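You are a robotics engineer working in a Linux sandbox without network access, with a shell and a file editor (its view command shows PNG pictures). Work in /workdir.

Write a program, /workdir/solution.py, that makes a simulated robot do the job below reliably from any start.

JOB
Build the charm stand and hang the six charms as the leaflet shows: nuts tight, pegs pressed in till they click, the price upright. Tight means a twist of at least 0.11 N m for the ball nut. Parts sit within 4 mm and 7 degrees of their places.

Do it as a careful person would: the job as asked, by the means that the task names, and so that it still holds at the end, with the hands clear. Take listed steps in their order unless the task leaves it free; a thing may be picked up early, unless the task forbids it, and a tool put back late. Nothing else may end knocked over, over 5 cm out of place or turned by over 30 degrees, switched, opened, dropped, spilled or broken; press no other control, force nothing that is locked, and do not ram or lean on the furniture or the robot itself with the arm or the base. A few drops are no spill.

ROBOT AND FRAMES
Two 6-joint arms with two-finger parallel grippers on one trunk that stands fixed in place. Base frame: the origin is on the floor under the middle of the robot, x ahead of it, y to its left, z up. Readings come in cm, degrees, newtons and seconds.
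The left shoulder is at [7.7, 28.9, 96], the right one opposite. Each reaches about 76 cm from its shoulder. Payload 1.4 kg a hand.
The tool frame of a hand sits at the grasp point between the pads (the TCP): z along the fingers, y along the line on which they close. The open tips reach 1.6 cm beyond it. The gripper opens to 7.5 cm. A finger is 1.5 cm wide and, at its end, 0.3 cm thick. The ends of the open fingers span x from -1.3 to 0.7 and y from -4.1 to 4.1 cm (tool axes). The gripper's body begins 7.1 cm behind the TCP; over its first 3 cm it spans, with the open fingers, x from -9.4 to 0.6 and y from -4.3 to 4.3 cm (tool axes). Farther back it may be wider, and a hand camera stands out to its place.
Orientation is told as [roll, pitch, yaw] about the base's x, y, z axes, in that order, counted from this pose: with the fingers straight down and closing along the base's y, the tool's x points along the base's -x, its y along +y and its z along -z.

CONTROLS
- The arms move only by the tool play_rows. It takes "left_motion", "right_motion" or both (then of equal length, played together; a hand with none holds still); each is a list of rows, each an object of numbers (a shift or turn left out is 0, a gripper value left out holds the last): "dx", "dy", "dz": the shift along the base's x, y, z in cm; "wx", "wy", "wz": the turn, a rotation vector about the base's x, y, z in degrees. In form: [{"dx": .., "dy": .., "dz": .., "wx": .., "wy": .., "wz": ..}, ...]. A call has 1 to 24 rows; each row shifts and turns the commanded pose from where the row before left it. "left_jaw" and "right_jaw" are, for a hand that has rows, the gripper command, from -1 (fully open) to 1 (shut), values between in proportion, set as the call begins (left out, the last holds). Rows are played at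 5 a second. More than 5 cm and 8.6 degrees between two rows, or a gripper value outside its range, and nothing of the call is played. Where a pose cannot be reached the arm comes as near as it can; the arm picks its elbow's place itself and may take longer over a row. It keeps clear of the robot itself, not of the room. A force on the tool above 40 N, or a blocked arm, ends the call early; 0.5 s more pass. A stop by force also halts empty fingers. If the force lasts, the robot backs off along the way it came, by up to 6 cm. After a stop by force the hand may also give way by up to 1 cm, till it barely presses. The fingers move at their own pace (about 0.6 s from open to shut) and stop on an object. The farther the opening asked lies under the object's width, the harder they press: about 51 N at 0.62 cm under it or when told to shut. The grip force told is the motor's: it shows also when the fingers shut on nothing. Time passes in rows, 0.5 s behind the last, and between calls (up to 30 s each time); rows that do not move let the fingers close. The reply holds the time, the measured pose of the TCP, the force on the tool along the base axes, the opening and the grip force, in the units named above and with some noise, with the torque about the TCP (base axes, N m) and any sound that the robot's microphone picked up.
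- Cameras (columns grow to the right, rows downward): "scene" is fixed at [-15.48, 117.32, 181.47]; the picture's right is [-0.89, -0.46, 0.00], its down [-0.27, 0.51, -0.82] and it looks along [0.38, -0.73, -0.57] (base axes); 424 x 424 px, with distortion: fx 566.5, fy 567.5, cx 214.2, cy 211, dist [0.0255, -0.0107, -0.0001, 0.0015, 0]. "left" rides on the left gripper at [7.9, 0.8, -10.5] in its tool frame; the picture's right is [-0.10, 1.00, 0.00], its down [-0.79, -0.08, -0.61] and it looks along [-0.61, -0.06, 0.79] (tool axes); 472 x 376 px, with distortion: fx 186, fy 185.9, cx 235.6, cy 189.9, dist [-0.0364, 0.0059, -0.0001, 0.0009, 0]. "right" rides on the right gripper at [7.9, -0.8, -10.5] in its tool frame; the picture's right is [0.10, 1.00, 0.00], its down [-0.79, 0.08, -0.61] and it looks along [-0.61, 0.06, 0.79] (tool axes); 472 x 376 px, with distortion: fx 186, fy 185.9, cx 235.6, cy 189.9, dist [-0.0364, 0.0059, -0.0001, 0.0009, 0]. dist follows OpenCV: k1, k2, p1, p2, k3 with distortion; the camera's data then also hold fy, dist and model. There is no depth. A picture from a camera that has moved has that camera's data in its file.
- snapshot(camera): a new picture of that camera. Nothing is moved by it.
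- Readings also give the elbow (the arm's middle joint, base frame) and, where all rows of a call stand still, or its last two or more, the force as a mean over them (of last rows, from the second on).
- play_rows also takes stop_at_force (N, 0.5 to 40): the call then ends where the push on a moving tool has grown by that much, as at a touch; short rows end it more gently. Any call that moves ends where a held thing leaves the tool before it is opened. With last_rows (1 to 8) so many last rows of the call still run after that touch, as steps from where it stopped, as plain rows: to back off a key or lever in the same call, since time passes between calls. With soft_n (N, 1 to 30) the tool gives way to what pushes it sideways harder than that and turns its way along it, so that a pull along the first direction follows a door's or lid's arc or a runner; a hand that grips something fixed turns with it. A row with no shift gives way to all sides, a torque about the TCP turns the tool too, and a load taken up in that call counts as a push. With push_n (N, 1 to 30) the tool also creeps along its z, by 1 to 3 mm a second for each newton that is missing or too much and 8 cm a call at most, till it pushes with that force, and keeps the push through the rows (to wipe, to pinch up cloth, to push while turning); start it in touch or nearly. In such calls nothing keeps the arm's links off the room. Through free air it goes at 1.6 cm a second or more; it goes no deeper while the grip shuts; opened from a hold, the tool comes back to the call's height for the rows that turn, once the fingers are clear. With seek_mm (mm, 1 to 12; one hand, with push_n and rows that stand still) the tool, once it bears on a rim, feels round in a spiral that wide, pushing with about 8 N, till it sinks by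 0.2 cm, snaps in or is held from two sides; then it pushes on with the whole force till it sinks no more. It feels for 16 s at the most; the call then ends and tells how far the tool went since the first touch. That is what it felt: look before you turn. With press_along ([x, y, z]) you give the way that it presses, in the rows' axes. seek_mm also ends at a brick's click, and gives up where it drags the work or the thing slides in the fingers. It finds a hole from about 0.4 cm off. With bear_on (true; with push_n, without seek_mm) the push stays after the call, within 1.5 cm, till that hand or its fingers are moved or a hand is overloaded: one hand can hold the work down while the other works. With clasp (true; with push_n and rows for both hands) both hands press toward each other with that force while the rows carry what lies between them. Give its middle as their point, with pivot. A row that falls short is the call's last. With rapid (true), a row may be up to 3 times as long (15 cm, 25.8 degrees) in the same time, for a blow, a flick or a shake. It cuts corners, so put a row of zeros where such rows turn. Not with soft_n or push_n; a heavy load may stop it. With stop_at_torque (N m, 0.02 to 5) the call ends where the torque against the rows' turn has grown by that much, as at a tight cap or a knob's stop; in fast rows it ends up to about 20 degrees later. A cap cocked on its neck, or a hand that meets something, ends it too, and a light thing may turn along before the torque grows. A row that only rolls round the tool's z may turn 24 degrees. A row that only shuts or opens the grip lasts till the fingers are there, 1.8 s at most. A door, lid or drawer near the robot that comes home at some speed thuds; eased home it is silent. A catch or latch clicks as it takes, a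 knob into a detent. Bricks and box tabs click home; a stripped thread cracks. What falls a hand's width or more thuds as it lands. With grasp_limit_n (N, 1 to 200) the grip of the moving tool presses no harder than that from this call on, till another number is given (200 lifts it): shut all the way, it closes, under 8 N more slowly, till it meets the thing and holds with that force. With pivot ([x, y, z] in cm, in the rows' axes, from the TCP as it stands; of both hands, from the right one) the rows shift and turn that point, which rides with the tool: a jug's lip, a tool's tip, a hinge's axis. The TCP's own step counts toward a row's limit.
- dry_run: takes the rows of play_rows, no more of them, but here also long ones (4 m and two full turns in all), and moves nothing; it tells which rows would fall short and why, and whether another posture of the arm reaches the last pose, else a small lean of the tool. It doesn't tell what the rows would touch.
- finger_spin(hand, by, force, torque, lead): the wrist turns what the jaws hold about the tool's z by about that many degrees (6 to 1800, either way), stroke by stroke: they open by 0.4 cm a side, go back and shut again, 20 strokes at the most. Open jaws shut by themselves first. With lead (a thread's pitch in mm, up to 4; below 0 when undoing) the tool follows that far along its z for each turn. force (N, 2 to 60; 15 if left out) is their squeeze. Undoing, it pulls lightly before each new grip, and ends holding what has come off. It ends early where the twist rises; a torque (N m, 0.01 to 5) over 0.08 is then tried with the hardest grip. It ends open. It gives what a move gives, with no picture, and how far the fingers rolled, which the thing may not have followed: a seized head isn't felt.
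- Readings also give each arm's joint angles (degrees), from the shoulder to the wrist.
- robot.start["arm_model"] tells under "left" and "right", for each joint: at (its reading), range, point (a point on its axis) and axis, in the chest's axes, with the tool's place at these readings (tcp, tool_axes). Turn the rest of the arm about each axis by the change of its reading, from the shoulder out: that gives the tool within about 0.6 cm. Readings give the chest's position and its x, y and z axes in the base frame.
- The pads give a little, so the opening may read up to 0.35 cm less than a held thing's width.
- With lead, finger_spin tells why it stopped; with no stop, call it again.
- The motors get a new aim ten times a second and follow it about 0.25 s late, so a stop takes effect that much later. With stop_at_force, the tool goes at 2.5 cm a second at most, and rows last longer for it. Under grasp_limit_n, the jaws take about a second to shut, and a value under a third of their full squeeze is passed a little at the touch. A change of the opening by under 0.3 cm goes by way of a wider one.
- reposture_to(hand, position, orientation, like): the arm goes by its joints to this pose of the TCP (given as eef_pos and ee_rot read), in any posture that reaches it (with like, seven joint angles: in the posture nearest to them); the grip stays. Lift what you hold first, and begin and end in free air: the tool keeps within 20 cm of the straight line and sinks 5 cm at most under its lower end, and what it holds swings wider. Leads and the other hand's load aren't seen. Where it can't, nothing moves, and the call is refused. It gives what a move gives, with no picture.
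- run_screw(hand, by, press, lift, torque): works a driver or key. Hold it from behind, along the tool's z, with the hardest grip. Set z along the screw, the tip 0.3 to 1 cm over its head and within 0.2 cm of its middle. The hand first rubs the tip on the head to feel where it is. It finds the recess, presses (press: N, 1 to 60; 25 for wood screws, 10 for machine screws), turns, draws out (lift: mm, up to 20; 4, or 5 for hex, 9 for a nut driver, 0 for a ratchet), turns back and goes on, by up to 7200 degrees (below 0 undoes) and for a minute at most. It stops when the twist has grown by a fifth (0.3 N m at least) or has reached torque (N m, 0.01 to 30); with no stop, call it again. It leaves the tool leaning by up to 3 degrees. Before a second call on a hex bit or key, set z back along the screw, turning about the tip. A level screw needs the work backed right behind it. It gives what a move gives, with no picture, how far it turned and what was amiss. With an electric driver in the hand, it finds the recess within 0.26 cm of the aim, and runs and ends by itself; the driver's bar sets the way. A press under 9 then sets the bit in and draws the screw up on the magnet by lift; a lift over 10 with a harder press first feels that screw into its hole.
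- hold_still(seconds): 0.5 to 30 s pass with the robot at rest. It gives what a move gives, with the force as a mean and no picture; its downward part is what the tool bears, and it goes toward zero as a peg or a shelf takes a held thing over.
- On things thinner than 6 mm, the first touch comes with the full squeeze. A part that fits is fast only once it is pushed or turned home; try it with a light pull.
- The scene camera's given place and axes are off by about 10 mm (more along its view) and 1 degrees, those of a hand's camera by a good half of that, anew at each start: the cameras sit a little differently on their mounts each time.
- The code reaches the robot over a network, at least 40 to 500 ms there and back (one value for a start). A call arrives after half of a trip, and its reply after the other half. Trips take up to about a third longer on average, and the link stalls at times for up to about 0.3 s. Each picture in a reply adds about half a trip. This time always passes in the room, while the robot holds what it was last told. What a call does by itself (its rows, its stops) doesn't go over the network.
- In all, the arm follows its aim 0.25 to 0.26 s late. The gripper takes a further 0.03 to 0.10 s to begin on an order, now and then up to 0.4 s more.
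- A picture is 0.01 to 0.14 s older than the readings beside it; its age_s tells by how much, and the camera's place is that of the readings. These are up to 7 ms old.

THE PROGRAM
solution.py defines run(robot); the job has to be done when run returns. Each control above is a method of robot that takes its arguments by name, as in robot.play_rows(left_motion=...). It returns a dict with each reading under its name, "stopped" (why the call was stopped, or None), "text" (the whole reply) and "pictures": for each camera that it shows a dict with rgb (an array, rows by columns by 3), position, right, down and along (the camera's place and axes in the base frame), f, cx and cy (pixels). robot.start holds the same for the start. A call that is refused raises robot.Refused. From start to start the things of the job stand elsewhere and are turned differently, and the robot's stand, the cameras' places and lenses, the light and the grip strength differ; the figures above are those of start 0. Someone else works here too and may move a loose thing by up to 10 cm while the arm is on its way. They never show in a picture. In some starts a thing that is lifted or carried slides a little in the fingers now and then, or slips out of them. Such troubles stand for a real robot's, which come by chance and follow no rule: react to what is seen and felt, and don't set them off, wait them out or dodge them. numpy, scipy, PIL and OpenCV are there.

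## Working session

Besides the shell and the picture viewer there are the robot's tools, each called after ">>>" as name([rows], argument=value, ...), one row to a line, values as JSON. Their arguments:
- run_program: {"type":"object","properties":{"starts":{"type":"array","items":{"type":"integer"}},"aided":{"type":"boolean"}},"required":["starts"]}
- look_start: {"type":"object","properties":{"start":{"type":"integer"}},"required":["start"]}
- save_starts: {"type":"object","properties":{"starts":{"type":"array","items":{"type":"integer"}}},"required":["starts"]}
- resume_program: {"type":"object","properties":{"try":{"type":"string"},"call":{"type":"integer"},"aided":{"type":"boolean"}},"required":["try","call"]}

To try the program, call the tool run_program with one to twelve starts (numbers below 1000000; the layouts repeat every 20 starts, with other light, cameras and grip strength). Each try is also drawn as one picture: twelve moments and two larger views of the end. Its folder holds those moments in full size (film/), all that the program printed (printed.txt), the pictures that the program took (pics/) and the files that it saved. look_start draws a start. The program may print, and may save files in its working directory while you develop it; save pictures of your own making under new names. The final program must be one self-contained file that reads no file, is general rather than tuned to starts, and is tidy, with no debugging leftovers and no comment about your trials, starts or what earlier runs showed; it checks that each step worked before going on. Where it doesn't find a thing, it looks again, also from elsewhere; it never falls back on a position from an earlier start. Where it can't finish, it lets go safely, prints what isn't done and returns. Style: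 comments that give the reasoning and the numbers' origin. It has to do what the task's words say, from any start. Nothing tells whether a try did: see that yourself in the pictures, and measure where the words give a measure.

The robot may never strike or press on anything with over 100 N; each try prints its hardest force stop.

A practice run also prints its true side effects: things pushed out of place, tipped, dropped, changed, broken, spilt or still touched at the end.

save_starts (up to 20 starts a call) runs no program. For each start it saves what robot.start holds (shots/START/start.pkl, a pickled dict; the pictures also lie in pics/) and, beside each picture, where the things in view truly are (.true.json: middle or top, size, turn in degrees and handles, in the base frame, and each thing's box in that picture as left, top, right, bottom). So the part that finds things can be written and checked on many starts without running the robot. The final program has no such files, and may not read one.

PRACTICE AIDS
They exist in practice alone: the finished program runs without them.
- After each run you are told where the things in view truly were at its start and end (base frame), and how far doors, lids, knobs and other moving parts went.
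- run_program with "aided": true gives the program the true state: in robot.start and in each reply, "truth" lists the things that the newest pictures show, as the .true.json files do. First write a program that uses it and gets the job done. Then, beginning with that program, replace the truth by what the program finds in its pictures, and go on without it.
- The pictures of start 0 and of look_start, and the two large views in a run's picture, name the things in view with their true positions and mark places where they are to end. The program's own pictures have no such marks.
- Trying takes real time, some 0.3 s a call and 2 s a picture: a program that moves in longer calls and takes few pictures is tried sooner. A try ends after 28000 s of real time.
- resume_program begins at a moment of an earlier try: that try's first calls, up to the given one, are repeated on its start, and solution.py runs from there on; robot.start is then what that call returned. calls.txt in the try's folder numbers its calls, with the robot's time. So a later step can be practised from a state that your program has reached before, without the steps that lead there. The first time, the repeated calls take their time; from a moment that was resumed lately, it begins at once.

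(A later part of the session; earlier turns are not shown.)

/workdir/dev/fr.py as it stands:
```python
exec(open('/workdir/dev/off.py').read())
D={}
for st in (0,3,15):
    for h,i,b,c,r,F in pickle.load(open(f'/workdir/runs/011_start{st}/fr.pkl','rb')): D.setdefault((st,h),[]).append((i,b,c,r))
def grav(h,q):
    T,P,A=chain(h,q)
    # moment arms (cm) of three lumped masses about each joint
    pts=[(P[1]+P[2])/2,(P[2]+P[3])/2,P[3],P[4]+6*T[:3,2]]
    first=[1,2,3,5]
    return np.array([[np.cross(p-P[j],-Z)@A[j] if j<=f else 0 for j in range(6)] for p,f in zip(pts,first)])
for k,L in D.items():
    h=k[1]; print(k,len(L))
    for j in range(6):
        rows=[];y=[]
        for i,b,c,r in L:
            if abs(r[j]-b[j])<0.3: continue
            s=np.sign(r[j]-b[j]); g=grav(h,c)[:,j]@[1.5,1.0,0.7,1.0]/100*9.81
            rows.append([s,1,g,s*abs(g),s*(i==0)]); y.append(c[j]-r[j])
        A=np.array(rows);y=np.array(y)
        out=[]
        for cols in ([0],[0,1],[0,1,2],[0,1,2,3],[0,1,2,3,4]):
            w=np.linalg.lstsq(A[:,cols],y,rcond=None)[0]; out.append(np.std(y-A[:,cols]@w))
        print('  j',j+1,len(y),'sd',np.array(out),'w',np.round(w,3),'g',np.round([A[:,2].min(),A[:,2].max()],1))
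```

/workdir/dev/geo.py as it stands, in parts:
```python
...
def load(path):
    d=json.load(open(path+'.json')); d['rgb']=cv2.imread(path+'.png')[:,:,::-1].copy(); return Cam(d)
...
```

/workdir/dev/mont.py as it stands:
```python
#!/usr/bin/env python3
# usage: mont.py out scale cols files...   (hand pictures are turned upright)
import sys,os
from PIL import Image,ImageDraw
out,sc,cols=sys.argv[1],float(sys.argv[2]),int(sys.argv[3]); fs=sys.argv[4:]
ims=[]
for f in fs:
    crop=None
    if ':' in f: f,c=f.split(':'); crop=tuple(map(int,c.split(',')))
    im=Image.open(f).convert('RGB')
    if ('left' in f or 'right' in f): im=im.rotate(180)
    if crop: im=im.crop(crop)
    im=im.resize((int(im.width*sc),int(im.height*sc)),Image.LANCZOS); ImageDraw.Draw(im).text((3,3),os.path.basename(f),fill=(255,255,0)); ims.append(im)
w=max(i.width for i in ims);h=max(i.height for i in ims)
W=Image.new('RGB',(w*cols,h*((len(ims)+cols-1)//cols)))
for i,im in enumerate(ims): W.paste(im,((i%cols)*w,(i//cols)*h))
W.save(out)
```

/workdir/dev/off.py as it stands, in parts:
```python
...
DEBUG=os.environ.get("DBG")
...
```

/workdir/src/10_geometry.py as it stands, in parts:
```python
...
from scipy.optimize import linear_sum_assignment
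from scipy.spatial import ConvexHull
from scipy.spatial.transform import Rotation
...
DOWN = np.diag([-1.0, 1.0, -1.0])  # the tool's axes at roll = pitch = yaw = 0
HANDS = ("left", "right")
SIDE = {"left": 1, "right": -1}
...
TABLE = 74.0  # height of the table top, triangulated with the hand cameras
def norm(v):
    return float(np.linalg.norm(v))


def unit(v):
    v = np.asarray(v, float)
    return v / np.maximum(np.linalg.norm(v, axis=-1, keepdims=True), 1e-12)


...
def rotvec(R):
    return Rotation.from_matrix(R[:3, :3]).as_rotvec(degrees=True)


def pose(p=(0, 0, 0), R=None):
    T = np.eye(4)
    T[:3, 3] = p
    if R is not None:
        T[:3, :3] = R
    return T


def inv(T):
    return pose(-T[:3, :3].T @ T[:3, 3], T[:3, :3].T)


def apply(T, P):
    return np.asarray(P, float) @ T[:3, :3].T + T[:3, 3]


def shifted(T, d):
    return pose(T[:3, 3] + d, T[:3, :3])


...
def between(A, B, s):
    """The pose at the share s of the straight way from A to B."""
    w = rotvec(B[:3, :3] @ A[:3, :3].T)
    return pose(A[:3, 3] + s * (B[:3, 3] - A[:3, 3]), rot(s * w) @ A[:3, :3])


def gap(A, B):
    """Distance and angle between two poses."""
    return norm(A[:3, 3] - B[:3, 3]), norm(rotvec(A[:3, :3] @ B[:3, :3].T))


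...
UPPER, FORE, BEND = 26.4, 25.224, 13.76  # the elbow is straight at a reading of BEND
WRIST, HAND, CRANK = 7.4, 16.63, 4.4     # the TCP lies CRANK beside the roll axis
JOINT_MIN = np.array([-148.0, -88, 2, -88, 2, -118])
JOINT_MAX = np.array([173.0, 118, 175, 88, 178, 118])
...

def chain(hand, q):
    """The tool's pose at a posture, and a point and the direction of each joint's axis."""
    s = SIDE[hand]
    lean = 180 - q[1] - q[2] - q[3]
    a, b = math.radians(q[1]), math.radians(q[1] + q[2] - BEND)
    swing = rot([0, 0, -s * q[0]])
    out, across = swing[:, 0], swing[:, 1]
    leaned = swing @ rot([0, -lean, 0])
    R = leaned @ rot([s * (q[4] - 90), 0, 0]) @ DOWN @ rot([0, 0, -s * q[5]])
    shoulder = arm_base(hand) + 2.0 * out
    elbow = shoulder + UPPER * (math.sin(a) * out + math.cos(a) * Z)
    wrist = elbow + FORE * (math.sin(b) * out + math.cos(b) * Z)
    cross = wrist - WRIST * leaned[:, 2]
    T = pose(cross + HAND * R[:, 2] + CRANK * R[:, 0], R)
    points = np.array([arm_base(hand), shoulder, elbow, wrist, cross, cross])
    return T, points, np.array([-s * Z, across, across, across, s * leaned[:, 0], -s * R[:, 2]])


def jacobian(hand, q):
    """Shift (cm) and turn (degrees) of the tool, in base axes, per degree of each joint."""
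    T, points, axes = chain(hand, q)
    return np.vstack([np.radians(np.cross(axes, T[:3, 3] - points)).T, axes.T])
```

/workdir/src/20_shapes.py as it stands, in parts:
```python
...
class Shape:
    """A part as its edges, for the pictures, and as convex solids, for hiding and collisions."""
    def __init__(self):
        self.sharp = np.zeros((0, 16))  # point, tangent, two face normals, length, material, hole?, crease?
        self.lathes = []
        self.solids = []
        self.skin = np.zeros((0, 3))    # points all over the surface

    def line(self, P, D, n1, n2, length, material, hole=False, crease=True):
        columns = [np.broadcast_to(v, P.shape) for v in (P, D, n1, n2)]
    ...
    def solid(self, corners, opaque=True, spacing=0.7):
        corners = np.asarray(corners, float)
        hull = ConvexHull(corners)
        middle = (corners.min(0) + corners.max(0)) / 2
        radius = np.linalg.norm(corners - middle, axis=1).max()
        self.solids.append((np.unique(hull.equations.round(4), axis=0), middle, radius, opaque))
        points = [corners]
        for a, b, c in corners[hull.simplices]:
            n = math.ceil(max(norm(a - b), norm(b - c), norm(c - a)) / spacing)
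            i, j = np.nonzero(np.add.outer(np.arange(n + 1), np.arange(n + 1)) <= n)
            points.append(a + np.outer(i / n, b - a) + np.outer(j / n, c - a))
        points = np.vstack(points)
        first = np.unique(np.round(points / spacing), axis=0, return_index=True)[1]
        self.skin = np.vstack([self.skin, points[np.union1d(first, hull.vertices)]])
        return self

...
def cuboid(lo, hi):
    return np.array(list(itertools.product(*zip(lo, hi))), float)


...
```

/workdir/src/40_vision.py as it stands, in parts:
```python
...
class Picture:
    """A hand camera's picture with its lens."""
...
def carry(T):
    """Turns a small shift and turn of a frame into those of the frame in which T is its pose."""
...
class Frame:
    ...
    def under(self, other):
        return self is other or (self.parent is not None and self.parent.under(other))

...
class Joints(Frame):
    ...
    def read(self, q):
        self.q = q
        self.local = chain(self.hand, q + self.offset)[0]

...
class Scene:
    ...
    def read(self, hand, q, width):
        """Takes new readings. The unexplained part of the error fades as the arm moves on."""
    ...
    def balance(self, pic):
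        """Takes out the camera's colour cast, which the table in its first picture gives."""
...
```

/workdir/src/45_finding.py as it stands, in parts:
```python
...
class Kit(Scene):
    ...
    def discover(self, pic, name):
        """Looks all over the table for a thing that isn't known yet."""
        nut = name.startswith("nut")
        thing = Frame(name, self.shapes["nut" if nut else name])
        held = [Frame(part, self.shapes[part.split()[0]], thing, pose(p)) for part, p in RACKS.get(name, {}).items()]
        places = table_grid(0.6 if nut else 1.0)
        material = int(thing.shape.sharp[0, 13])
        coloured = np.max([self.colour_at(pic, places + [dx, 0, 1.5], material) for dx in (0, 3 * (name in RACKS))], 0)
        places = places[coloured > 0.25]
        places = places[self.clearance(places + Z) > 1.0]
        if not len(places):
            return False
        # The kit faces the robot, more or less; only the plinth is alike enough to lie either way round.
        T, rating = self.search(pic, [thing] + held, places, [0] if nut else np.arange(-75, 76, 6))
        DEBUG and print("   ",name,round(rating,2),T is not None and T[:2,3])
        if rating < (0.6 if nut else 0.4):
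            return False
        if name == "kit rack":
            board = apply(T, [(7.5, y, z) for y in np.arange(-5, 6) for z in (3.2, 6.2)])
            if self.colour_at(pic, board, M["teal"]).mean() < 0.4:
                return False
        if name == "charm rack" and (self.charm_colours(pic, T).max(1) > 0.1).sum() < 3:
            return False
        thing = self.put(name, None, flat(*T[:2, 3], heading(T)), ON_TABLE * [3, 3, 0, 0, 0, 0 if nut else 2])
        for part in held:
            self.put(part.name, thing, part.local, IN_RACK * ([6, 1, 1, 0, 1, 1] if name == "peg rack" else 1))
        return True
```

```bash
cd /workdir; head -5 runs/011_start3/log.txt | cut -c1-300; cat runs/011_start3/log.txt | cut -c1-200 | tail -5; cat >> dev/fr.py <<'E'
for k in [(0,'left'),(15,'right')]:
  for i,b,c,r in D[k][:28]: print(i,c-b,c-r)
E
python3 dev/fr.py | tail -56
```

```text
GO  left [ 35.  30. 104.] t 1.8 None eq [ 0.62  1.14 -0.99  1.39  1.55  2.3 ] e [-0.09 -0.04 -0.16] F [0.8, -0.6, 0.8] w 7.5
GO  right [ 35. -30. 104.] t 3.4 None eq [ 0.6   0.51 -0.7   2.24  1.62  2.48] e [-0.61  0.02 -0.14] F [0.6, -0.8, 0.7] w 7.5
stopped in row 20 (right hand): the arm was blocked (forearm on something outside); the commanded pose is now the measured one
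GO  left [ 35.  30. 104.] t 1.8 None eq [ 0.62  1.14 -0.99  1.39  1.55  2.3 ] e [-0.09 -0.04 -0.16] F [0.8, -0.6, 0.8] w 7.5
GO  right [ 35. -30. 104.] t 3.4 None eq [ 0.6   0.51 -0.7   2.24  1.62  2.48] e [-0.61  0.02 -0.14] F [0.6, -0.8, 0.7] w 7.5
stopped in row 20 (right hand): the arm was blocked (forearm on something outside); the commanded pose is now the measured one
0 [-7.84  0.09  9.01 -8.17 11.69 80.76] [-0.45  0.18  0.9  -0.8   0.77  0.76]
1 [-1.45  2.38  3.1  -2.8   2.27 -0.74] [-0.54  0.4   1.3  -1.07  0.93 -0.68]
2 [ 1.46  0.4  -3.1   2.93 -2.07 -0.68] [ 0.73  0.34 -0.92  0.57 -0.29 -0.43]
3 [ 0.73 -4.06 -0.92  0.57  2.71  2.57] [ 0.48 -0.9  -0.85  0.55  0.82  0.58]
0 [  21.36   27.89  -30.75    7.54    3.09 -111.67] [ 0.27  0.97 -1.15  0.66  0.74 -0.85]
1 [-0.73 -1.23  1.05 -1.34  2.24  0.65] [-0.4  -1.08  0.92 -1.08  0.76  0.45]
2 [ 1.6   3.32 -3.48 -1.08 -2.24 -2.55] [ 0.49  0.99 -1.13 -0.63 -0.93 -0.79]
3 [ 0.49  0.99 -1.13 -0.63 -0.93  2.21] [ 0.49  0.86 -0.93 -0.7  -0.67  0.65]
0 [  9.16 -11.44  24.03 -30.34  -0.75 -16.93] [ 0.37 -1.2   0.84 -0.94 -0.79 -0.61]
1 [-0.63 -3.4  -1.36 -2.94 -2.29  0.89] [-0.24 -1.38 -0.81 -1.26 -0.75  0.57]
2 [-0.24  3.02  3.59 -1.26 -0.75 -2.43] [-0.27  0.76  0.83 -0.92 -0.51 -0.75]
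3 [-0.27 -3.64  0.83 -0.92 -0.51 -0.75] [-0.23 -0.86  0.84 -0.87 -0.46 -0.62]
0 [-31.64  -5.41  -6.47  37.15 -12.89 107.62] [-0.5  -1.1  -1.12  0.48 -0.56  0.66]
1 [-1.5  -3.3   1.08 -1.52 -2.06  2.16] [-0.53 -0.82  0.81 -0.76 -0.68  0.76]
2 [-0.53  3.58 -3.59 -0.76  2.32 -2.24] [-0.49  0.71 -1.09 -0.76  0.5  -1.11]
3 [ 1.51  0.71 -1.09  3.24 -2.5  -1.11] [ 0.39  0.6  -1.    0.43 -0.68 -0.6 ]
0 [  17.11   -8.15   27.91  -66.31   -6.25 -123.43] [ 0.28 -1.05  0.99 -1.3  -0.96 -0.76]
1 [-0.72  1.15  3.19 -3.3   0.54 -2.26] [-0.38  0.67  0.84 -0.76  0.3  -1.03]
2 [ 1.62  0.67 -3.56 -0.76  0.3   1.97] [ 0.36  0.65 -1.71 -0.19  0.34  0.53]
3 [-1.64 -3.75 -1.71 -0.19 -2.66  0.53] [-0.63 -0.95 -1.35 -0.32 -0.9   0.44]
0 [ -5.42  39.76 -70.96  86.61   9.21  70.66] [-0.48  1.35 -1.54  0.88  0.6   0.82]
1 [ 0.52  3.55 -3.74  2.88 -0.9  -0.68] [ 0.18  0.7  -0.53  0.22 -0.68 -0.69]
2 [-1.82 -3.7   3.87 -3.78  2.32  2.31] [-0.42 -1.27  0.85 -0.72  0.64  0.64]
3 [-0.42 -1.27 -3.55 -0.72  0.64  0.64] [-0.43 -1.16 -0.68 -0.59  0.37  0.58]
0 [ -6.27  -8.25  32.59 -55.93   5.61  -1.8 ] [-0.56 -1.65  1.14 -1.26  0.42 -0.75]
1 [ 0.44 -3.85  3.34  0.74 -1.08  0.75] [ 0.15 -1.43  0.94  0.78 -0.77  0.49]
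2 [-1.85 -1.43 -3.46 -3.22 -0.77  0.49] [-0.44 -1.34 -1.28 -0.97 -0.65  0.5 ]
3 [-0.44 -1.34  3.12  3.03 -0.65  0.5 ] [-0.4  -1.14  0.89  0.55 -0.61  0.46]
0 [ 13.08 -24.53  24.55 -19.84  -0.63  -1.72] [ 0.56 -0.79  1.14 -1.38 -0.08 -0.54]
1 [-0.44  1.41 -1.06 -3.38 -1.58  0.96] [-0.23  0.35 -1.19 -1.19 -0.79  0.55]
2 [-0.23 -4.05 -1.19 -1.19 -0.79  0.55] [-0.07 -0.8  -0.71 -1.12 -0.32  0.51]
3 [-0.07  3.6  -0.71  2.88  2.68  0.51] [-0.2   0.39 -0.94  0.61  0.68  0.43]
0 [-24.86  13.08 -16.1   11.24   1.21  61.25] [-0.57  0.76 -1.2   0.82  0.41  0.6 ]
1 [ 0.43  2.96  1.   -1.18 -1.09  2.1 ] [ 0.07  0.43  0.83 -0.96 -0.63  0.48]
2 [ 0.07  0.43 -3.57  3.04 -0.63  0.48] [ 0.1   0.39 -1.32  0.97 -0.5   0.36]
3 [ 0.1   0.39 -1.32  0.97  2.5  -2.64] [ 0.18  0.37 -1.28  0.85  0.9  -0.41]
0 [ 31.42  -5.     9.02 -10.     3.52 -54.2 ] [ 0.64 -0.89  1.15 -1.24  0.87 -0.75]
1 [-0.36 -3.09  3.35 -3.24 -0.63  0.75] [-0.28 -1.    1.22 -1.36 -0.61  0.39]
2 [ 1.72  3.4   1.22  2.64 -0.61  0.39] [ 0.69  0.48  0.83  0.83 -0.2   0.5 ]
3 [-1.31  0.48  0.83  0.83  2.8   0.5 ] [-0.52  0.5   0.73  0.44  0.57  0.36]
0 [ -8.42  17.53 -16.98   1.76  -7.95 -70.17] [-0.34  0.43 -0.69  0.52 -0.28 -0.43]
1 [-1.34  2.63 -2.89  2.52  1.22  1.07] [-0.37  0.91 -1.11  0.65  0.63  0.73]
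2 [ 1.63 -3.49 -1.11 -3.35 -2.37 -2.27] [ 0.58 -0.89 -0.63 -1.57 -0.6  -0.35]
3 [-1.42 -0.89  3.77 -1.57  2.4  -0.35] [-0.27 -0.78  0.96 -0.78  0.58 -0.28]
0 [ -2.05   1.18   4.16 -13.94  -0.88  62.18] [-0.46  0.56  1.23 -1.47 -0.39  0.62]
1 [-1.46 -1.64  3.43  0.53  1.11 -0.88] [-0.58 -0.88  0.62  0.62  0.43 -0.66]
2 [-0.58 -0.88  0.62 -3.38 -2.57  2.34] [-0.37 -0.92  0.67 -1.08 -0.37  0.65]
3 [ 1.63  3.48  0.67 -1.08 -0.37  0.65] [ 0.71  0.55  0.38 -0.64 -0.23  0.47]
0 [  8.55  30.37 -49.02  41.54   2.32 -61.71] [ 0.7   0.81 -0.43  0.25  0.72 -0.47]
1 [-0.3   3.01 -2.63  2.25  2.22  1.03] [-0.02  1.4  -1.52  0.98  0.62  0.43]
2 [ 1.98  1.4  -1.52  0.98 -2.38 -2.57] [ 0.41  1.07 -0.83  0.5  -0.61 -0.69]
3 [ 0.41 -3.33  3.57 -3.5  -0.61 -0.69] [ 0.4  -1.53  1.16 -1.22 -0.46 -0.58]
0 [-13.91   0.64  17.8  -61.76  29.3   77.59] [-0.37  0.39  1.02 -1.28  0.91  0.58]
1 [ 0.63  2.59 -1.18  0.72  2.41 -0.92] [ 0.25  1.   -1.04  0.55  0.89 -0.58]
2 [-1.75 -3.4   3.36 -3.45 -2.11 -0.58] [-0.51 -1.82  1.67 -1.85 -0.7  -0.53]
3 [-0.51 -1.82 -2.73 -1.85 -0.7  -0.53] [-0.41 -1.58 -1.12 -0.96 -0.3  -0.43]
```

View /workdir/start0/pics/000_scene.png

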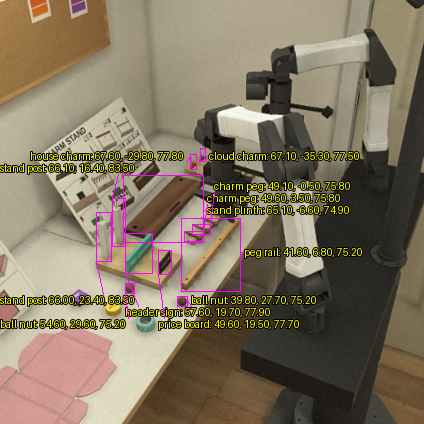

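```bash
cd /workdir; cat runs/010_start14/calls.txt | head -30; ls runs/011_start3 runs/011_start3/film | head -30; python3 - <<'E'
import pickle,json
L=[e for e in pickle.load(open('/workdir/runs/008_start0/log.pkl','rb')) if 'snap' in e]
print({k:v for k,v in L[0]['pic'].items() if k!='rgb'})
print(L[0]['r']['text'])
for t in json.load(open('/workdir/shots/3/pics/000_scene.true.json'))['things']: print({k:v for k,v in t.items() if k!='box'})
E
```

```text
1 2.6 s play_rows
2 2.8 s dry_run
3 5.0 s play_rows
4 7.1 s play_rows
5 8.8 s play_rows
6 10.5 s play_rows
7 12.2 s play_rows
8 13.9 s play_rows
9 15.6 s play_rows
10 17.3 s play_rows
11 19.6 s play_rows
12 21.9 s play_rows
13 24.2 s play_rows
14 26.5 s play_rows
15 28.8 s play_rows
16 31.1 s play_rows
17 33.0 s play_rows
18 34.9 s play_rows
19 36.8 s play_rows
20 38.8 s play_rows
21 40.7 s play_rows
22 42.6 s play_rows
23 45.5 s play_rows
24 48.5 s play_rows
25 51.4 s play_rows
26 54.3 s play_rows
27 57.2 s play_rows
28 60.1 s play_rows
29 61.9 s play_rows
30 64.6 s play_rows
runs/011_start3:
calls.txt
film
film.png
fr.pkl
log.txt
pics
printed.txt
solution.py

runs/011_start3/film:
00_0s.png
01_26s.png
02_43s.png
03_63s.png
04_80s.png
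05_100s.png
06_113s.png
07_133s.png
08_151s.png
09_180s.png
10_200s.png
11_228s.png
{'position': array([ 18.83,  24.6 , 110.41]), 'right': array([0.26  , 0.965 , 0.0343]), 'down': array([ 0.4457, -0.1514,  0.8823]), 'along': array([ 0.8566, -0.2142, -0.4695]), 'f': 186.0, 'cx': 235.6, 'cy': 189.9, 'fy': 185.9, 'dist': array([-0.0364,  0.0059, -0.0001,  0.0009,  0.    ]), 'model': 'radial', 'age_s': 0.037}
clock: 3.7
left_eef_pos: [29.95, 21.64, 104.21]
left_ee_rot: [-0.3, -24.4, -9.8]
left_contact_force: [0.4, -0.9, 1.0]
left_mean force: [1.14, -0.83, 1.09]
left_moment: [0.0, 0.03, 0.03]
left_gripper_width: 7.5
left_finger_force: 0.1
left_joint angles: [20.1, -15.1, 0.0, 104.0, 67.0, 93.9, 9.4]
left_elbow: [1.41, 31.7, 121.51]
right_eef_pos: [29.87, -21.59, 104.06]
right_ee_rot: [0.7, -24.0, 4.6]
right_contact_force: [1.5, 1.6, 0.7]
right_mean force: [0.73, 0.59, 1.38]
right_moment: [0.0, 0.07, -0.02]
right_gripper_width: 7.5
right_finger_force: 0.0
right_joint angles: [20.7, -14.8, 0.0, 104.1, 67.4, 95.8, 14.7]
right_elbow: [1.61, -31.68, 121.51]
right joints allow a turn about the tool's z of: [110.0, -140.0]
chest position: [0.0, -0.0, 95.99]
chest axes: [[1.0, 0.0, 0.0], [0.0, 1.0, 0.0], [0.0, 0.0, 1.0]]
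{'name': 'stand plinth', 'centre': [63.4, 1.4, 74.9], 'size': [32.4, 10.0, 1.8], 'yaw': -81.0, 'tilt': 0, 'foot_top_z': [74.0, 75.8]}
{'name': 'stand post', 'centre': [66.6, 33.5, 83.5], 'size': [1.8, 1.8, 17.4], 'yaw': -83.0, 'tilt': 0, 'foot_top_z': [74.7, 92.2]}
{'name': 'stand post', 'centre': [67.4, 26.5, 83.5], 'size': [1.8, 1.8, 17.4], 'yaw': -83.0, 'tilt': 0, 'foot_top_z': [74.7, 92.2]}
{'name': 'peg rail', 'centre': [40.7, -12.8, 75.2], 'size': [32.0, 2.4, 1.8], 'yaw': -90.0, 'tilt': 90, 'foot_top_z': [74.0, 76.4]}
{'name': 'star charm', 'centre': [58.3, -32.2, 77.8], 'size': [3.2, 0.8, 6.3], 'yaw': -67.0, 'tilt': 0, 'foot_top_z': [74.7, 81.0]}
{'name': 'flower charm', 'centre': [47.8, -30.7, 77.9], 'size': [3.2, 0.8, 6.3], 'yaw': -67.0, 'tilt': 0, 'foot_top_z': [74.7, 81.0]}
{'name': 'cloud charm', 'centre': [66.5, -28.7, 77.5], 'size': [3.2, 0.8, 5.5], 'yaw': -67.0, 'tilt': 0, 'foot_top_z': [74.7, 80.2]}
{'name': 'butterfly charm', 'centre': [56.1, -27.1, 77.8], 'size': [3.2, 0.8, 6.2], 'yaw': -67.0, 'tilt': 0, 'foot_top_z': [74.7, 80.9]}
{'name': 'tree charm', 'centre': [50.0, -35.8, 77.8], 'size': [3.2, 0.8, 6.2], 'yaw': -67.0, 'tilt': 0, 'foot_top_z': [74.7, 80.9]}
{'name': 'house charm', 'centre': [64.3, -23.5, 77.8], 'size': [3.2, 0.8, 6.2], 'yaw': -67.0, 'tilt': 0, 'foot_top_z': [74.7, 80.9]}
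{'name': 'header sign', 'centre': [58.5, 29.0, 77.9], 'size': [12.4, 1.0, 6.0], 'yaw': -83.0, 'tilt': 0, 'foot_top_z': [74.9, 80.9]}
{'name': 'price board', 'centre': [50.6, 28.0, 77.7], 'size': [6.0, 0.5, 4.8], 'yaw': -83.0, 'tilt': 0, 'foot_top_z': [75.3, 80.1]}
{'name': 'ball nut', 'centre': [47.9, 16.5, 75.2], 'size': [2.6, 2.6, 2.3], 'yaw': -100.0, 'tilt': 0, 'foot_top_z': [74.0, 76.3]}
{'name': 'ball nut', 'centre': [41.5, 27.2, 75.2], 'size': [2.6, 2.6, 2.3], 'yaw': -30.0, 'tilt': 0, 'foot_top_z': [74.0, 76.3]}
{'name': 'charm peg', 'centre': [47.6, 4.8, 75.8], 'size': [1.4, 1.4, 6.0], 'yaw': -88.0, 'tilt': 90, 'foot_top_z': [75.0, 76.7]}
{'name': 'charm peg', 'centre': [47.7, 0.7, 75.8], 'size': [1.4, 1.4, 6.0], 'yaw': -88.0, 'tilt': 90, 'foot_top_z': [75.0, 76.7]}
```

```bash
cd /workdir; python3 - <<'E'
import pickle,numpy as np
exec(open('/workdir/dev/off.py').read())
L=pickle.load(open('/workdir/runs/011_start3/fr.pkl','rb'))
for k,(h,i,b,c,r,F) in enumerate(L):
    if np.abs(c-r).max()>3 and k<200:
        T,P,A=chain(h,r); print(k,h,i,'read',r,'cmd',c,'tcp',T[:3,3],'elbow',P[2],'wrist',P[3],P[4],F)
        if h=='right': break
E
python3 dev/mont.py v/a.png 1 3 runs/011_start3/film/0[0-8]*.png
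```

```text
152 left 0 read [  7.61 -15.29 119.76  23.32  92.85  -4.2 ] cmd [  5.69 -18.72 121.14  25.55  88.29  -1.33] tcp [ 42.36  26.3  102.98] elbow [  1.08  30.66 121.47] wrist [ 26.08  27.32 121.15] [ 31.88  26.54 116.62] [-0.7, 0.2, -0.6]
153 right 0 read [ 25.33 -47.64 158.83   6.46 120.63 -45.48] cmd [ 34.72 -51.69 161.     1.91 123.91 -47.78] tcp [ 32.37 -29.88  98.46] elbow [ -9.83 -37.49 113.79] wrist [ 12.78 -26.79 110.53] [ 18.71 -23.99 107.09] [4.3, -1.6, -0.7]
```

View /workdir/v/a.png

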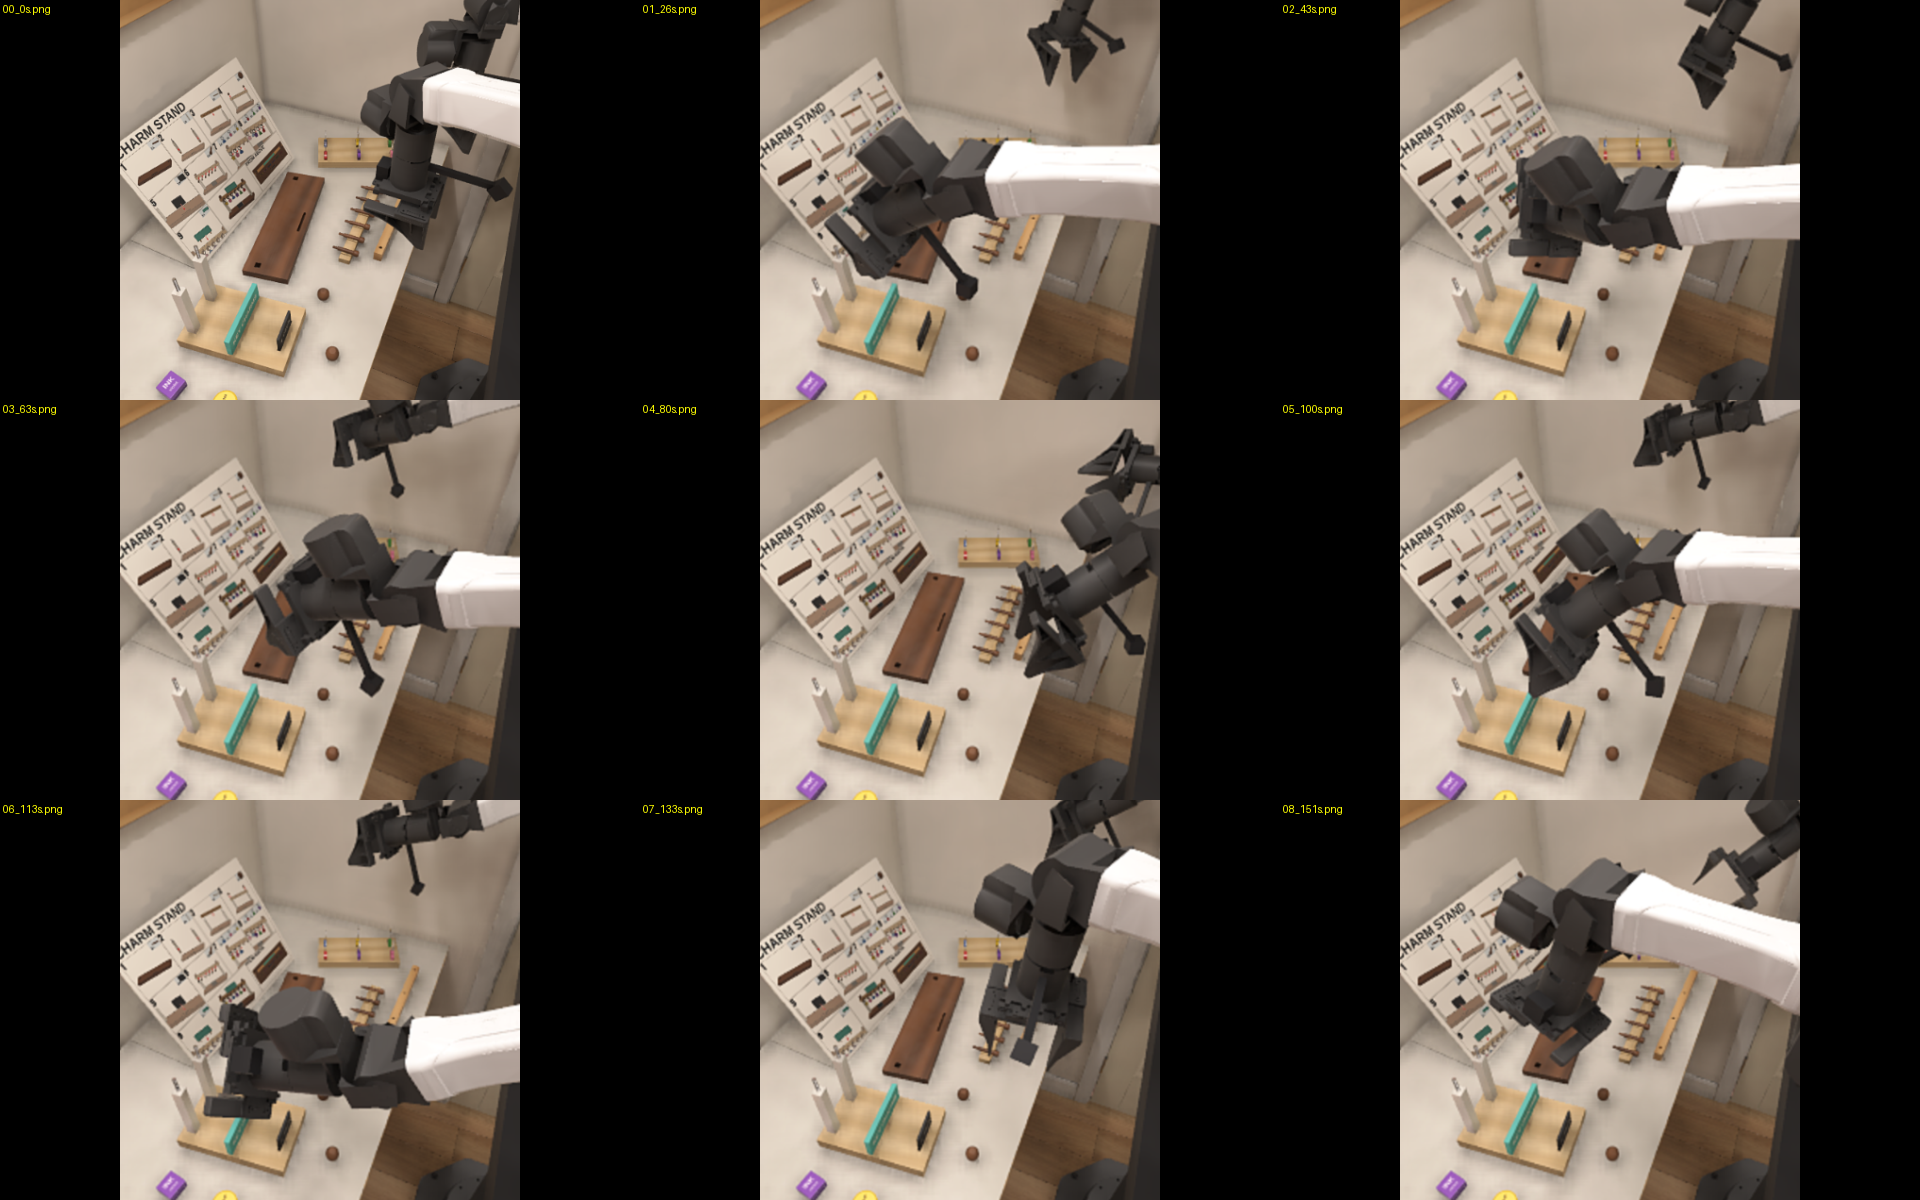

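```bash
cd /workdir
python3 - <<'E'
import re
s=open('/workdir/src/10_geometry.py').read()
a=s.index('JOINT_MIN'); b=s.index('def chain')
s=s[:a]+'''# The ranges that are used: the shoulder leans back only so far that the elbow stays over
# the robot's own stand, and the elbow stays short of straight.
JOINT_MIN = np.array([-85.0, -35, BEND + 8, -86, 6, -116])
JOINT_MAX = np.array([100.0, 116, 165, 86, 174, 116])


def arm_base(hand):
    return np.array([6.0, 30.0 * SIDE[hand], 96.0])


def posture(hand, T):
    """Joint angles for a tool pose, or for each of an array of them. Beyond reach the elbow is straight."""
    s = SIDE[hand]
    x, y, z, p = (np.moveaxis(T[..., :3, i], -1, 0) for i in range(4))
    w = ((p - HAND * z - CRANK * x).T - arm_base(hand)).T
    az = np.arctan2(w[1], w[0])
    ca, sa = np.cos(az), np.sin(az)
    lean = np.arctan2(z[0] * ca + z[1] * sa, -z[2])
    side = np.arcsin(np.clip(z[1] * ca - z[0] * sa, -1, 1))
    r = np.hypot(w[0], w[1]) - 2.0 - WRIST * np.sin(lean)
    h = w[2] + WRIST * np.cos(lean)
    elbow = np.arccos(np.clip((r * r + h * h - UPPER ** 2 - FORE ** 2) / (2 * UPPER * FORE), -1, 1))
    shoulder = np.arctan2(r, h) - np.arctan2(FORE * np.sin(elbow), UPPER + FORE * np.cos(elbow))
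    axis5 = np.array([np.cos(lean) * ca, np.cos(lean) * sa, np.sin(lean)])
    roll = np.arctan2((y * axis5).sum(0), -(x * axis5).sum(0))
    q = np.degrees(np.stack([-s * az, shoulder, elbow, -lean - shoulder - elbow, s * side, -s * roll], -1))
    return q + [0, 0, BEND, 180 - BEND, 90, 0]


def leeway(q):
    """How far a posture, or each of many, is from the nearest end of a joint's range."""
    return np.minimum(q - JOINT_MIN, JOINT_MAX - q).min(-1)


'''+s[b:]
open('/workdir/src/10_geometry.py','w').write(s)
s=open('/workdir/src/20_shapes.py').read()
s=s.replace("        self.skin = np.zeros((0, 3))    # points all over the surface\n","        self.skin = np.zeros((0, 3))    # points all over the surface\n        self.corners = np.zeros((0, 3))\n")
s=s.replace("        points = [corners]\n","        self.corners = np.vstack([self.corners, corners[hull.vertices]])\n        points = [corners]\n")
open('/workdir/src/20_shapes.py','w').write(s)
s=open('/workdir/src/45_finding.py').read()
s=s.replace('''        DEBUG and print("   ",name,round(rating,2),T is not None and T[:2,3])\n''','''        log("   search", name, round(rating, 2), T is not None and T[:2, 3])  #D\n''')
open('/workdir/src/45_finding.py','w').write(s)
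E
sed -i 's/posture(h,readT(e\[.r.\],h))\[0\]/posture(h,readT(e["r"],h))/' dev/t1.py
sed -i 's/^DEBUG=.*/DEBUG=os.environ.get("DBG"); log=lambda *a: DEBUG and print(*a)/' dev/off.py
cat > src/50_arms.py <<'E'
# ---------------------------------------------------------------- moving the arms
# The joints are springs with friction. So all rows are worked out as joint angles: each
# joint is told to go past its aim by as much as it will trail, and a force is asked for by
# winding up each joint by its share.

STIFFNESS = np.array([80.0, 80, 80, 10, 10, 10])  # N m per radian, from the sag under known loads
OPEN = 7.5


class Failed(Exception):
    """A step can't go on as it was planned."""


def trailing(hand, q):
    """How far the joints stay behind their command; friction grows with the weight that they carry."""
    elbow, wrist, cross = np.linalg.norm((chain(hand, q)[1][2:5] - arm_base(hand))[:, :2], axis=1) - 2
    return np.array([0.4, 0.35 + 0.011 * elbow + 0.02 * wrist, 1.0, 0.65 + 0.054 * abs(cross - wrist), 0.65, 0.6])


def windup(hand, q, force, at, torque=(0, 0, 0)):
    """The joint angles that make the tool press with a force (N) at a point, and twist (N m)."""
    _, points, axes = chain(hand, q)
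    return np.degrees((np.cross(axes, at - points) @ force / 100 + axes @ torque) / STIFFNESS)


def tool_reading(reply, hand):
    R = Rotation.from_euler("xyz", reply[hand + "_ee_rot"], degrees=True).as_matrix()
    return pose(reply[hand + "_eef_pos"], R @ DOWN)


def camera_reading(picture):
    axes = np.column_stack([picture["right"], picture["down"], picture["along"]])
    return pose(picture["position"], Rotation.from_matrix(axes).as_matrix())


class Arms(Kit):
    """The robot, with the estimate kept up to date by every reply."""

    def __init__(self, robot):
        start = robot.start
        self.mounts = {hand: inv(tool_reading(start, hand)) @ camera_reading(start["pictures"][hand]) for hand in HANDS}
        super().__init__(self.mounts)
        self.robot = robot
        self.q, self.width, self.command = {}, {}, {}
        self.opening = dict.fromkeys(HANDS, OPEN)
        self.lag = {hand: np.zeros((2, 6)) for hand in HANDS}  # what trailing() misses, going down and going up
        self.sounds = ""
        self.take(start)
        for hand in HANDS:
            self.resync(hand)

    def take(self, reply):
        for hand in HANDS:
            self.q[hand] = posture(hand, tool_reading(reply, hand))
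            self.width[hand] = reply[hand + "_gripper_width"]
            self.read(hand, self.q[hand], self.width[hand])
        self.sounds += "".join(line for line in reply["text"].splitlines() if "click" in line or "thud" in line)

    def resync(self, hand):
        """Rows are steps from a command that isn't told, so this sets it to where the arm is."""
        self.command[hand] = self.q[hand]
        T = chain(hand, self.q[hand])[0]
        angles = Rotation.from_matrix(T[:3, :3] @ DOWN).as_euler("xyz", degrees=True)
        try:
            self.take(self.robot.reposture_to(hand=hand, position=T[:3, 3].tolist(), orientation=angles.tolist()))
        except self.robot.Refused:
            pass

    def play(self, commands, still=2, openings=None, **options):
        """Plays a list of commanded postures for each hand, one to a row, and then rows that stand still."""
        count = max(len(path) for path in commands.values()) + still
        rows = {}
        for hand, path in commands.items():
            path = [self.command[hand], *path]
            poses = [chain(hand, q)[0] for q in path + path[-1:] * (count + 1 - len(path))]
            steps = [(*(B[:3, 3] - A[:3, 3]), *rotvec(B[:3, :3] @ A[:3, :3].T)) for A, B in zip(poses, poses[1:])]
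            rows[hand] = [dict(zip(("dx", "dy", "dz", "wx", "wy", "wz"), map(float, step))) for step in steps]
            self.command[hand] = path[-1]
        for hand, opening in (openings or {}).items():
            self.opening[hand] = opening
            options[hand + "_jaw"] = float(np.clip(1 - 2 * opening / OPEN, -1, 1))
        for first in range(0, count, 24):
            reply = self.robot.play_rows(**{hand + "_motion": rows[hand][first:first + 24] for hand in rows}, **options)
            self.take(reply)
            if reply["stopped"]:
                for hand in rows:
                    self.resync(hand)
                raise Failed(reply["stopped"])

    def jaws(self, hand, opening, **options):
        self.play({hand: []}, 2, {hand: min(opening, OPEN)}, **options)

    def aim_at(self, hand, T):
        """The readings at which the tool is truly at T, or at each of many poses."""
        return posture(hand, T @ inv(self.tools[hand].local)) - self.joints[hand].offset

    def lead(self, hand, way, pace):
        """Commands that take the arm through the postures of way, at up to pace cm a row."""
        way = np.array([self.q[hand], *way])
        lengths = []
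        for a, b in zip(way, way[1:]):
            moves = np.array([jacobian(hand, q) @ (b - a) for q in (a, (a + b) / 2, b)])
            lengths.append(max(np.linalg.norm(moves[:, :3], axis=1).max(), np.linalg.norm(moves[:, 3:], axis=1).max() / 1.6))
        along = np.concatenate([[0], np.cumsum(lengths)])
        # The first and the last row are half as long, or the wrist would swing.
        n = math.ceil(along[-1] / pace) + 1
        stops = np.clip((np.arange(n) + 0.5) / (n - 1 or 0.5), 0, 1) * along[-1]
        path = np.column_stack([np.interp(stops, along, column) for column in way.T])
        commands, turn, side = [], way[0].copy(), np.zeros(6)
        for q in path:
            moving = np.abs(q - turn) > 0.12
            side[moving], turn[moving] = np.sign(q - turn)[moving], q[moving]
            lag = np.select([side < 0, side > 0], self.lag[hand], self.lag[hand].mean(0))
            commands.append(q + side * trailing(hand, q) + lag)
        return commands, side

    def glide(self, ways, pace=3.2, free=True, still=2, **options):
        """Moves each hand along its list of postures. In free air, what it then misses by is learnt."""
        before = dict(self.q)
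        leads = {hand: self.lead(hand, way, pace) for hand, way in ways.items()}
        self.play({hand: commands for hand, (commands, _) in leads.items()}, still, **options)
        for hand, (_, side) in leads.items():
            miss = np.clip(ways[hand][-1] - self.q[hand], -0.8, 0.8)
            if free and still:
                self.lag[hand] += 0.12 * miss * (np.abs(self.q[hand] - before[hand]) > 1) * np.array([side < 0, side > 0])

    def straight(self, hand, poses):
        """Postures along the straight lines through the poses."""
        way, A = [], self.tools[hand].pose
        for B in poses:
            distance, angle = gap(A, B)
            n = max(1, math.ceil(distance / 2), math.ceil(angle / 6))
            way += [self.aim_at(hand, between(A, B, (i + 1) / n)) for i in range(n)]
            A = B
        if leeway(np.array(way)).min() < min(leeway(self.q[hand]), 0) - 1:
            raise Failed("out of reach")
        return way

    def move(self, hand, *poses, pace=1.2, **options):
        self.glide({hand: self.straight(hand, poses)}, pace, **options)

    def picture(self, hand):
        data = self.robot.snapshot(camera=hand)["pictures"][hand]
        # The camera's place is a newer and finer reading than the last reply's.
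        self.q[hand] = posture(hand, camera_reading(data) @ inv(self.mounts[hand]))
        self.read(hand, self.q[hand], self.width[hand])
        pic = Picture(data, hand)
        self.balance(pic)
        return pic
E
cat > dev/build.py <<'E'
import glob,sys,re
src='\n\n'.join(open(f).read().strip('\n')+'\n' for f in sorted(glob.glob('/workdir/src/*.py')))
open('/workdir/dev/built.py','w').write('from devlog import *\n'+src)
if 'final' in sys.argv:
    open('/workdir/solution.py','w').write(''.join(l for l in src.splitlines(True) if not l.rstrip().endswith('#D')))
E
python3 - <<'E'
exec(open('/workdir/dev/off.py').read())
rng=np.random.default_rng(0)
for h in HANDS:
    Q=rng.uniform([-40,0,30,-60,30,-100],[40,60,100,60,150,100],(200,6))
    T=np.array([chain(h,q)[0] for q in Q]); print(np.abs(posture(h,T)-Q).max(), np.abs(posture(h,T[3])-Q[3]).max(), np.abs(posture(h,T.reshape(10,20,4,4)).reshape(200,6)-Q).max())
E
```

```text
360.0 9.237055564881302e-14 360.0
4.156675004196586e-13 2.4158453015843406e-13 4.156675004196586e-13
```

```bash
cd /workdir; cat > src/55_routes.py <<'E'
# ---------------------------------------------------------------- keeping clear


class Obstacles:
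    """Bodies, as (shape, pose) pairs, that stand still while others move among them."""

    def __init__(self, bodies):
        self.points = np.vstack([apply(T, shape.skin) for shape, T in bodies])
        planes = [solid[0] @ inv(T) for shape, T in bodies for solid in shape.solids]
        self.firsts = np.cumsum([0] + [len(p) for p in planes[:-1]])
        self.planes = np.vstack(planes)

    def room(self, bodies, enough=1.0):
        """The least distance to other bodies, up to enough."""
        corners = np.vstack([apply(T, shape.corners) for shape, T in bodies])
        outside = self.planes[:, :3] @ corners.T + self.planes[:, 3:]
        least = min(enough, np.maximum.reduceat(outside, self.firsts).min())
        if least <= 0:
            return least
        points = self.points[((self.points > corners.min(0) - least) & (self.points < corners.max(0) + least)).all(1)]
        for shape, T in bodies if len(points) else ():
            local = apply(inv(T), points)
            for planes, middle, radius, _ in shape.solids:
                near = local[np.einsum("ij,ij->i", local - middle, local - middle) < (radius + least) ** 2]
                if len(near):
                    least = min(least, (planes[:, :3] @ near.T + planes[:, 3:]).max(0).min())
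        return least


def bare_box(lo, hi):
    """A solid so large that only its faces matter."""
    return Shape().solid(cuboid(lo, hi), spacing=500)


class Routes(Arms):
    """Moves that keep clear of the things, of the room and of the other arm."""

    def __init__(self, robot):
        super().__init__(robot)
        self.forearm = Shape().solid(cuboid((-3, -3.2, -3.5), (FORE, 3.2, 5)), spacing=2.5)
        self.wrist = Shape().solid(cuboid((-3.3, -3.3, -10), (9, 3.3, 3.3)), spacing=2.0)
        self.fixed = [(bare_box((20, -150, 0), (150, 150, TABLE)), np.eye(4))]

    def gripper(self, hand, T, width):
        fingers = [(finger.shape, T @ pose(s * width / 2 * Y)) for s, finger in zip((1, -1), self.fingers[hand])]
        return [(self.tools[hand].shape, T)] + fingers

    def arm(self, hand, q, width):
        """The bodies from the forearm to the fingers at the readings q."""
        T, points, axes = chain(hand, q + self.joints[hand].offset)
        along, up = unit(points[3] - points[2]), unit(points[3] - points[4])
        return [(self.forearm, pose(points[2], np.column_stack([along, axes[2], np.cross(along, axes[2])]))),
                (self.wrist, pose(points[3], np.column_stack([np.cross(axes[2], up), axes[2], up]))),
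                *self.gripper(hand, T @ self.tools[hand].local, width)]

    def load(self, hand):
        return [thing for thing in self.things.values() if thing.under(self.tools[hand])]

    def obstacles(self, hands, but=()):
        """Everything but these hands, what they carry and the things but."""
        moving = [self.tools[hand] for hand in hands] + list(but)
        bodies = [(thing.shape, thing.pose) for thing in self.things.values() if not any(map(thing.under, moving))]
        for hand in set(HANDS) - set(hands):
            bodies += self.arm(hand, self.q[hand], self.width[hand])
        return Obstacles(self.fixed + bodies)

    def route(self, hand, goal, width):
        """The shortest free way to a posture, over a few places above and behind its two ends."""
        obstacles = self.obstacles([hand])
        load = [(thing.shape, inv(self.tools[hand].pose) @ thing.pose) for thing in self.load(hand)]

        def room(q, enough):
            bodies = self.arm(hand, q, width)
            return obstacles.room(bodies + [(shape, bodies[2][1] @ T) for shape, T in load], enough)

        def length(a, b):
            """About how far the fastest part of the hand goes."""
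            move = jacobian(hand, (a + b) / 2) @ (b - a)
            return norm(move[:3]) + 0.25 * norm(move[3:]) + 0.1 * norm(b - a) + 1e-3

        def free(a, b):
            # The arm strays by up to a cm on the way. Next to the ends, less than that has to do.
            total, done = length(a, b), 0.0
            first, last = room(a, 2.0), room(b, 2.0)
            while done < total:
                spare = room(a + (b - a) * done / total, 6.0) - min(1.7, first - 0.25 + 0.1 * done, last - 0.25 + 0.1 * (total - done))
                if spare < 0:
                    return False
                done += max(spare, 1.0)
            return True

        nodes = [self.q[hand], goal]
        if free(*nodes):
            return [goal]
        for q in nodes[:2] + [(nodes[0] + goal) / 2]:
            T = self.arm(hand, q, width)[2][1]
            home = unit((arm_base(hand) - T[:3, 3]) * [1, 1, 0])
            for shift in [back + up * Z for back in (0 * Z, -5 * T[:3, 2], 9 * home, 18 * home) for up in (0, 4, 9, 17)][1:]:
                nodes.append(self.aim_at(hand, shifted(T, shift)))
        nodes += list(self.random.uniform([-10, -20, 70, 0, 60, -90], [40, 30, 120, 70, 120, 90], (12, 6)))
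        nodes = nodes[:2] + [q for q in nodes[2:] if leeway(q) > 0 and room(q, 2.0) > 0.5]
        costs = np.zeros((len(nodes), len(nodes)))
        for i, j in itertools.combinations(range(len(nodes)), 2):
            costs[i, j] = costs[j, i] = length(nodes[i], nodes[j]) + 3
        checked = set()
        for _ in range(400):
            towards = dijkstra(costs, indices=1, return_predecessors=True)[1]
            if towards[0] < 0:
                break
            way = [0]
            while way[-1] != 1:
                way.append(towards[way[-1]])
            for i, j in zip(way, way[1:]):
                if (i, j) not in checked and not free(nodes[i], nodes[j]):
                    costs[i, j] = costs[j, i] = 0
                    break
                checked.add((i, j))
            else:
                return [nodes[i] for i in way[1:]]
        raise Failed("no free way")

    def travel(self, hand, T, opening=None):
        goal = self.aim_at(hand, T)
        if leeway(goal) < 0:
            raise Failed("out of reach")
        way = self.route(hand, goal, max(self.width[hand], opening or 0))
        self.glide({hand: way}, openings={hand: opening} if opening else None)
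E
sed -i 's/^from scipy.spatial import ConvexHull/from scipy.sparse.csgraph import dijkstra\nfrom scipy.spatial import ConvexHull/' src/10_geometry.py
cat > dev/devlog.py <<'E'
import os; os.environ['OPENBLAS_NUM_THREADS']='1'
import numpy as np
np.set_printoptions(precision=2,suppress=True,linewidth=200)
class L: f=None; clock=0.0; calls=0; truth=None; quiet=False
def log(*a):
    if L.quiet: return
    a=[round(x,2) if isinstance(x,(float,np.floating)) else x for x in a]
    if L.f: print(f'[{L.calls}|{L.clock:.0f}]',*a,file=L.f,flush=True)
    else: print(*a)
E
grep -n '"' runs/010_start14/log.txt | head -3; grep -h "^    " runs/01[01]*/log.txt runs/009*/log.txt | sort | uniq -c | sort -rn | cut -c1-260 | head -12
```

```text
66:RAW stop4 86.1 stopped in row 11 (right hand): the force on the tool changed by as much as was asked; the commanded pose now lies on the row's line, as far along as the tool got [55.9, -12.16, 77.86] [1.1, -48.9, -0.8] [-0.1, -0.4, 0.4] [-0.01, -0.03, 0.02] ["stopped in row 11 (right hand): the force on the tool changed by as much as was asked; the commanded pose now lies on the row's line, as far along as the tool got"]
```

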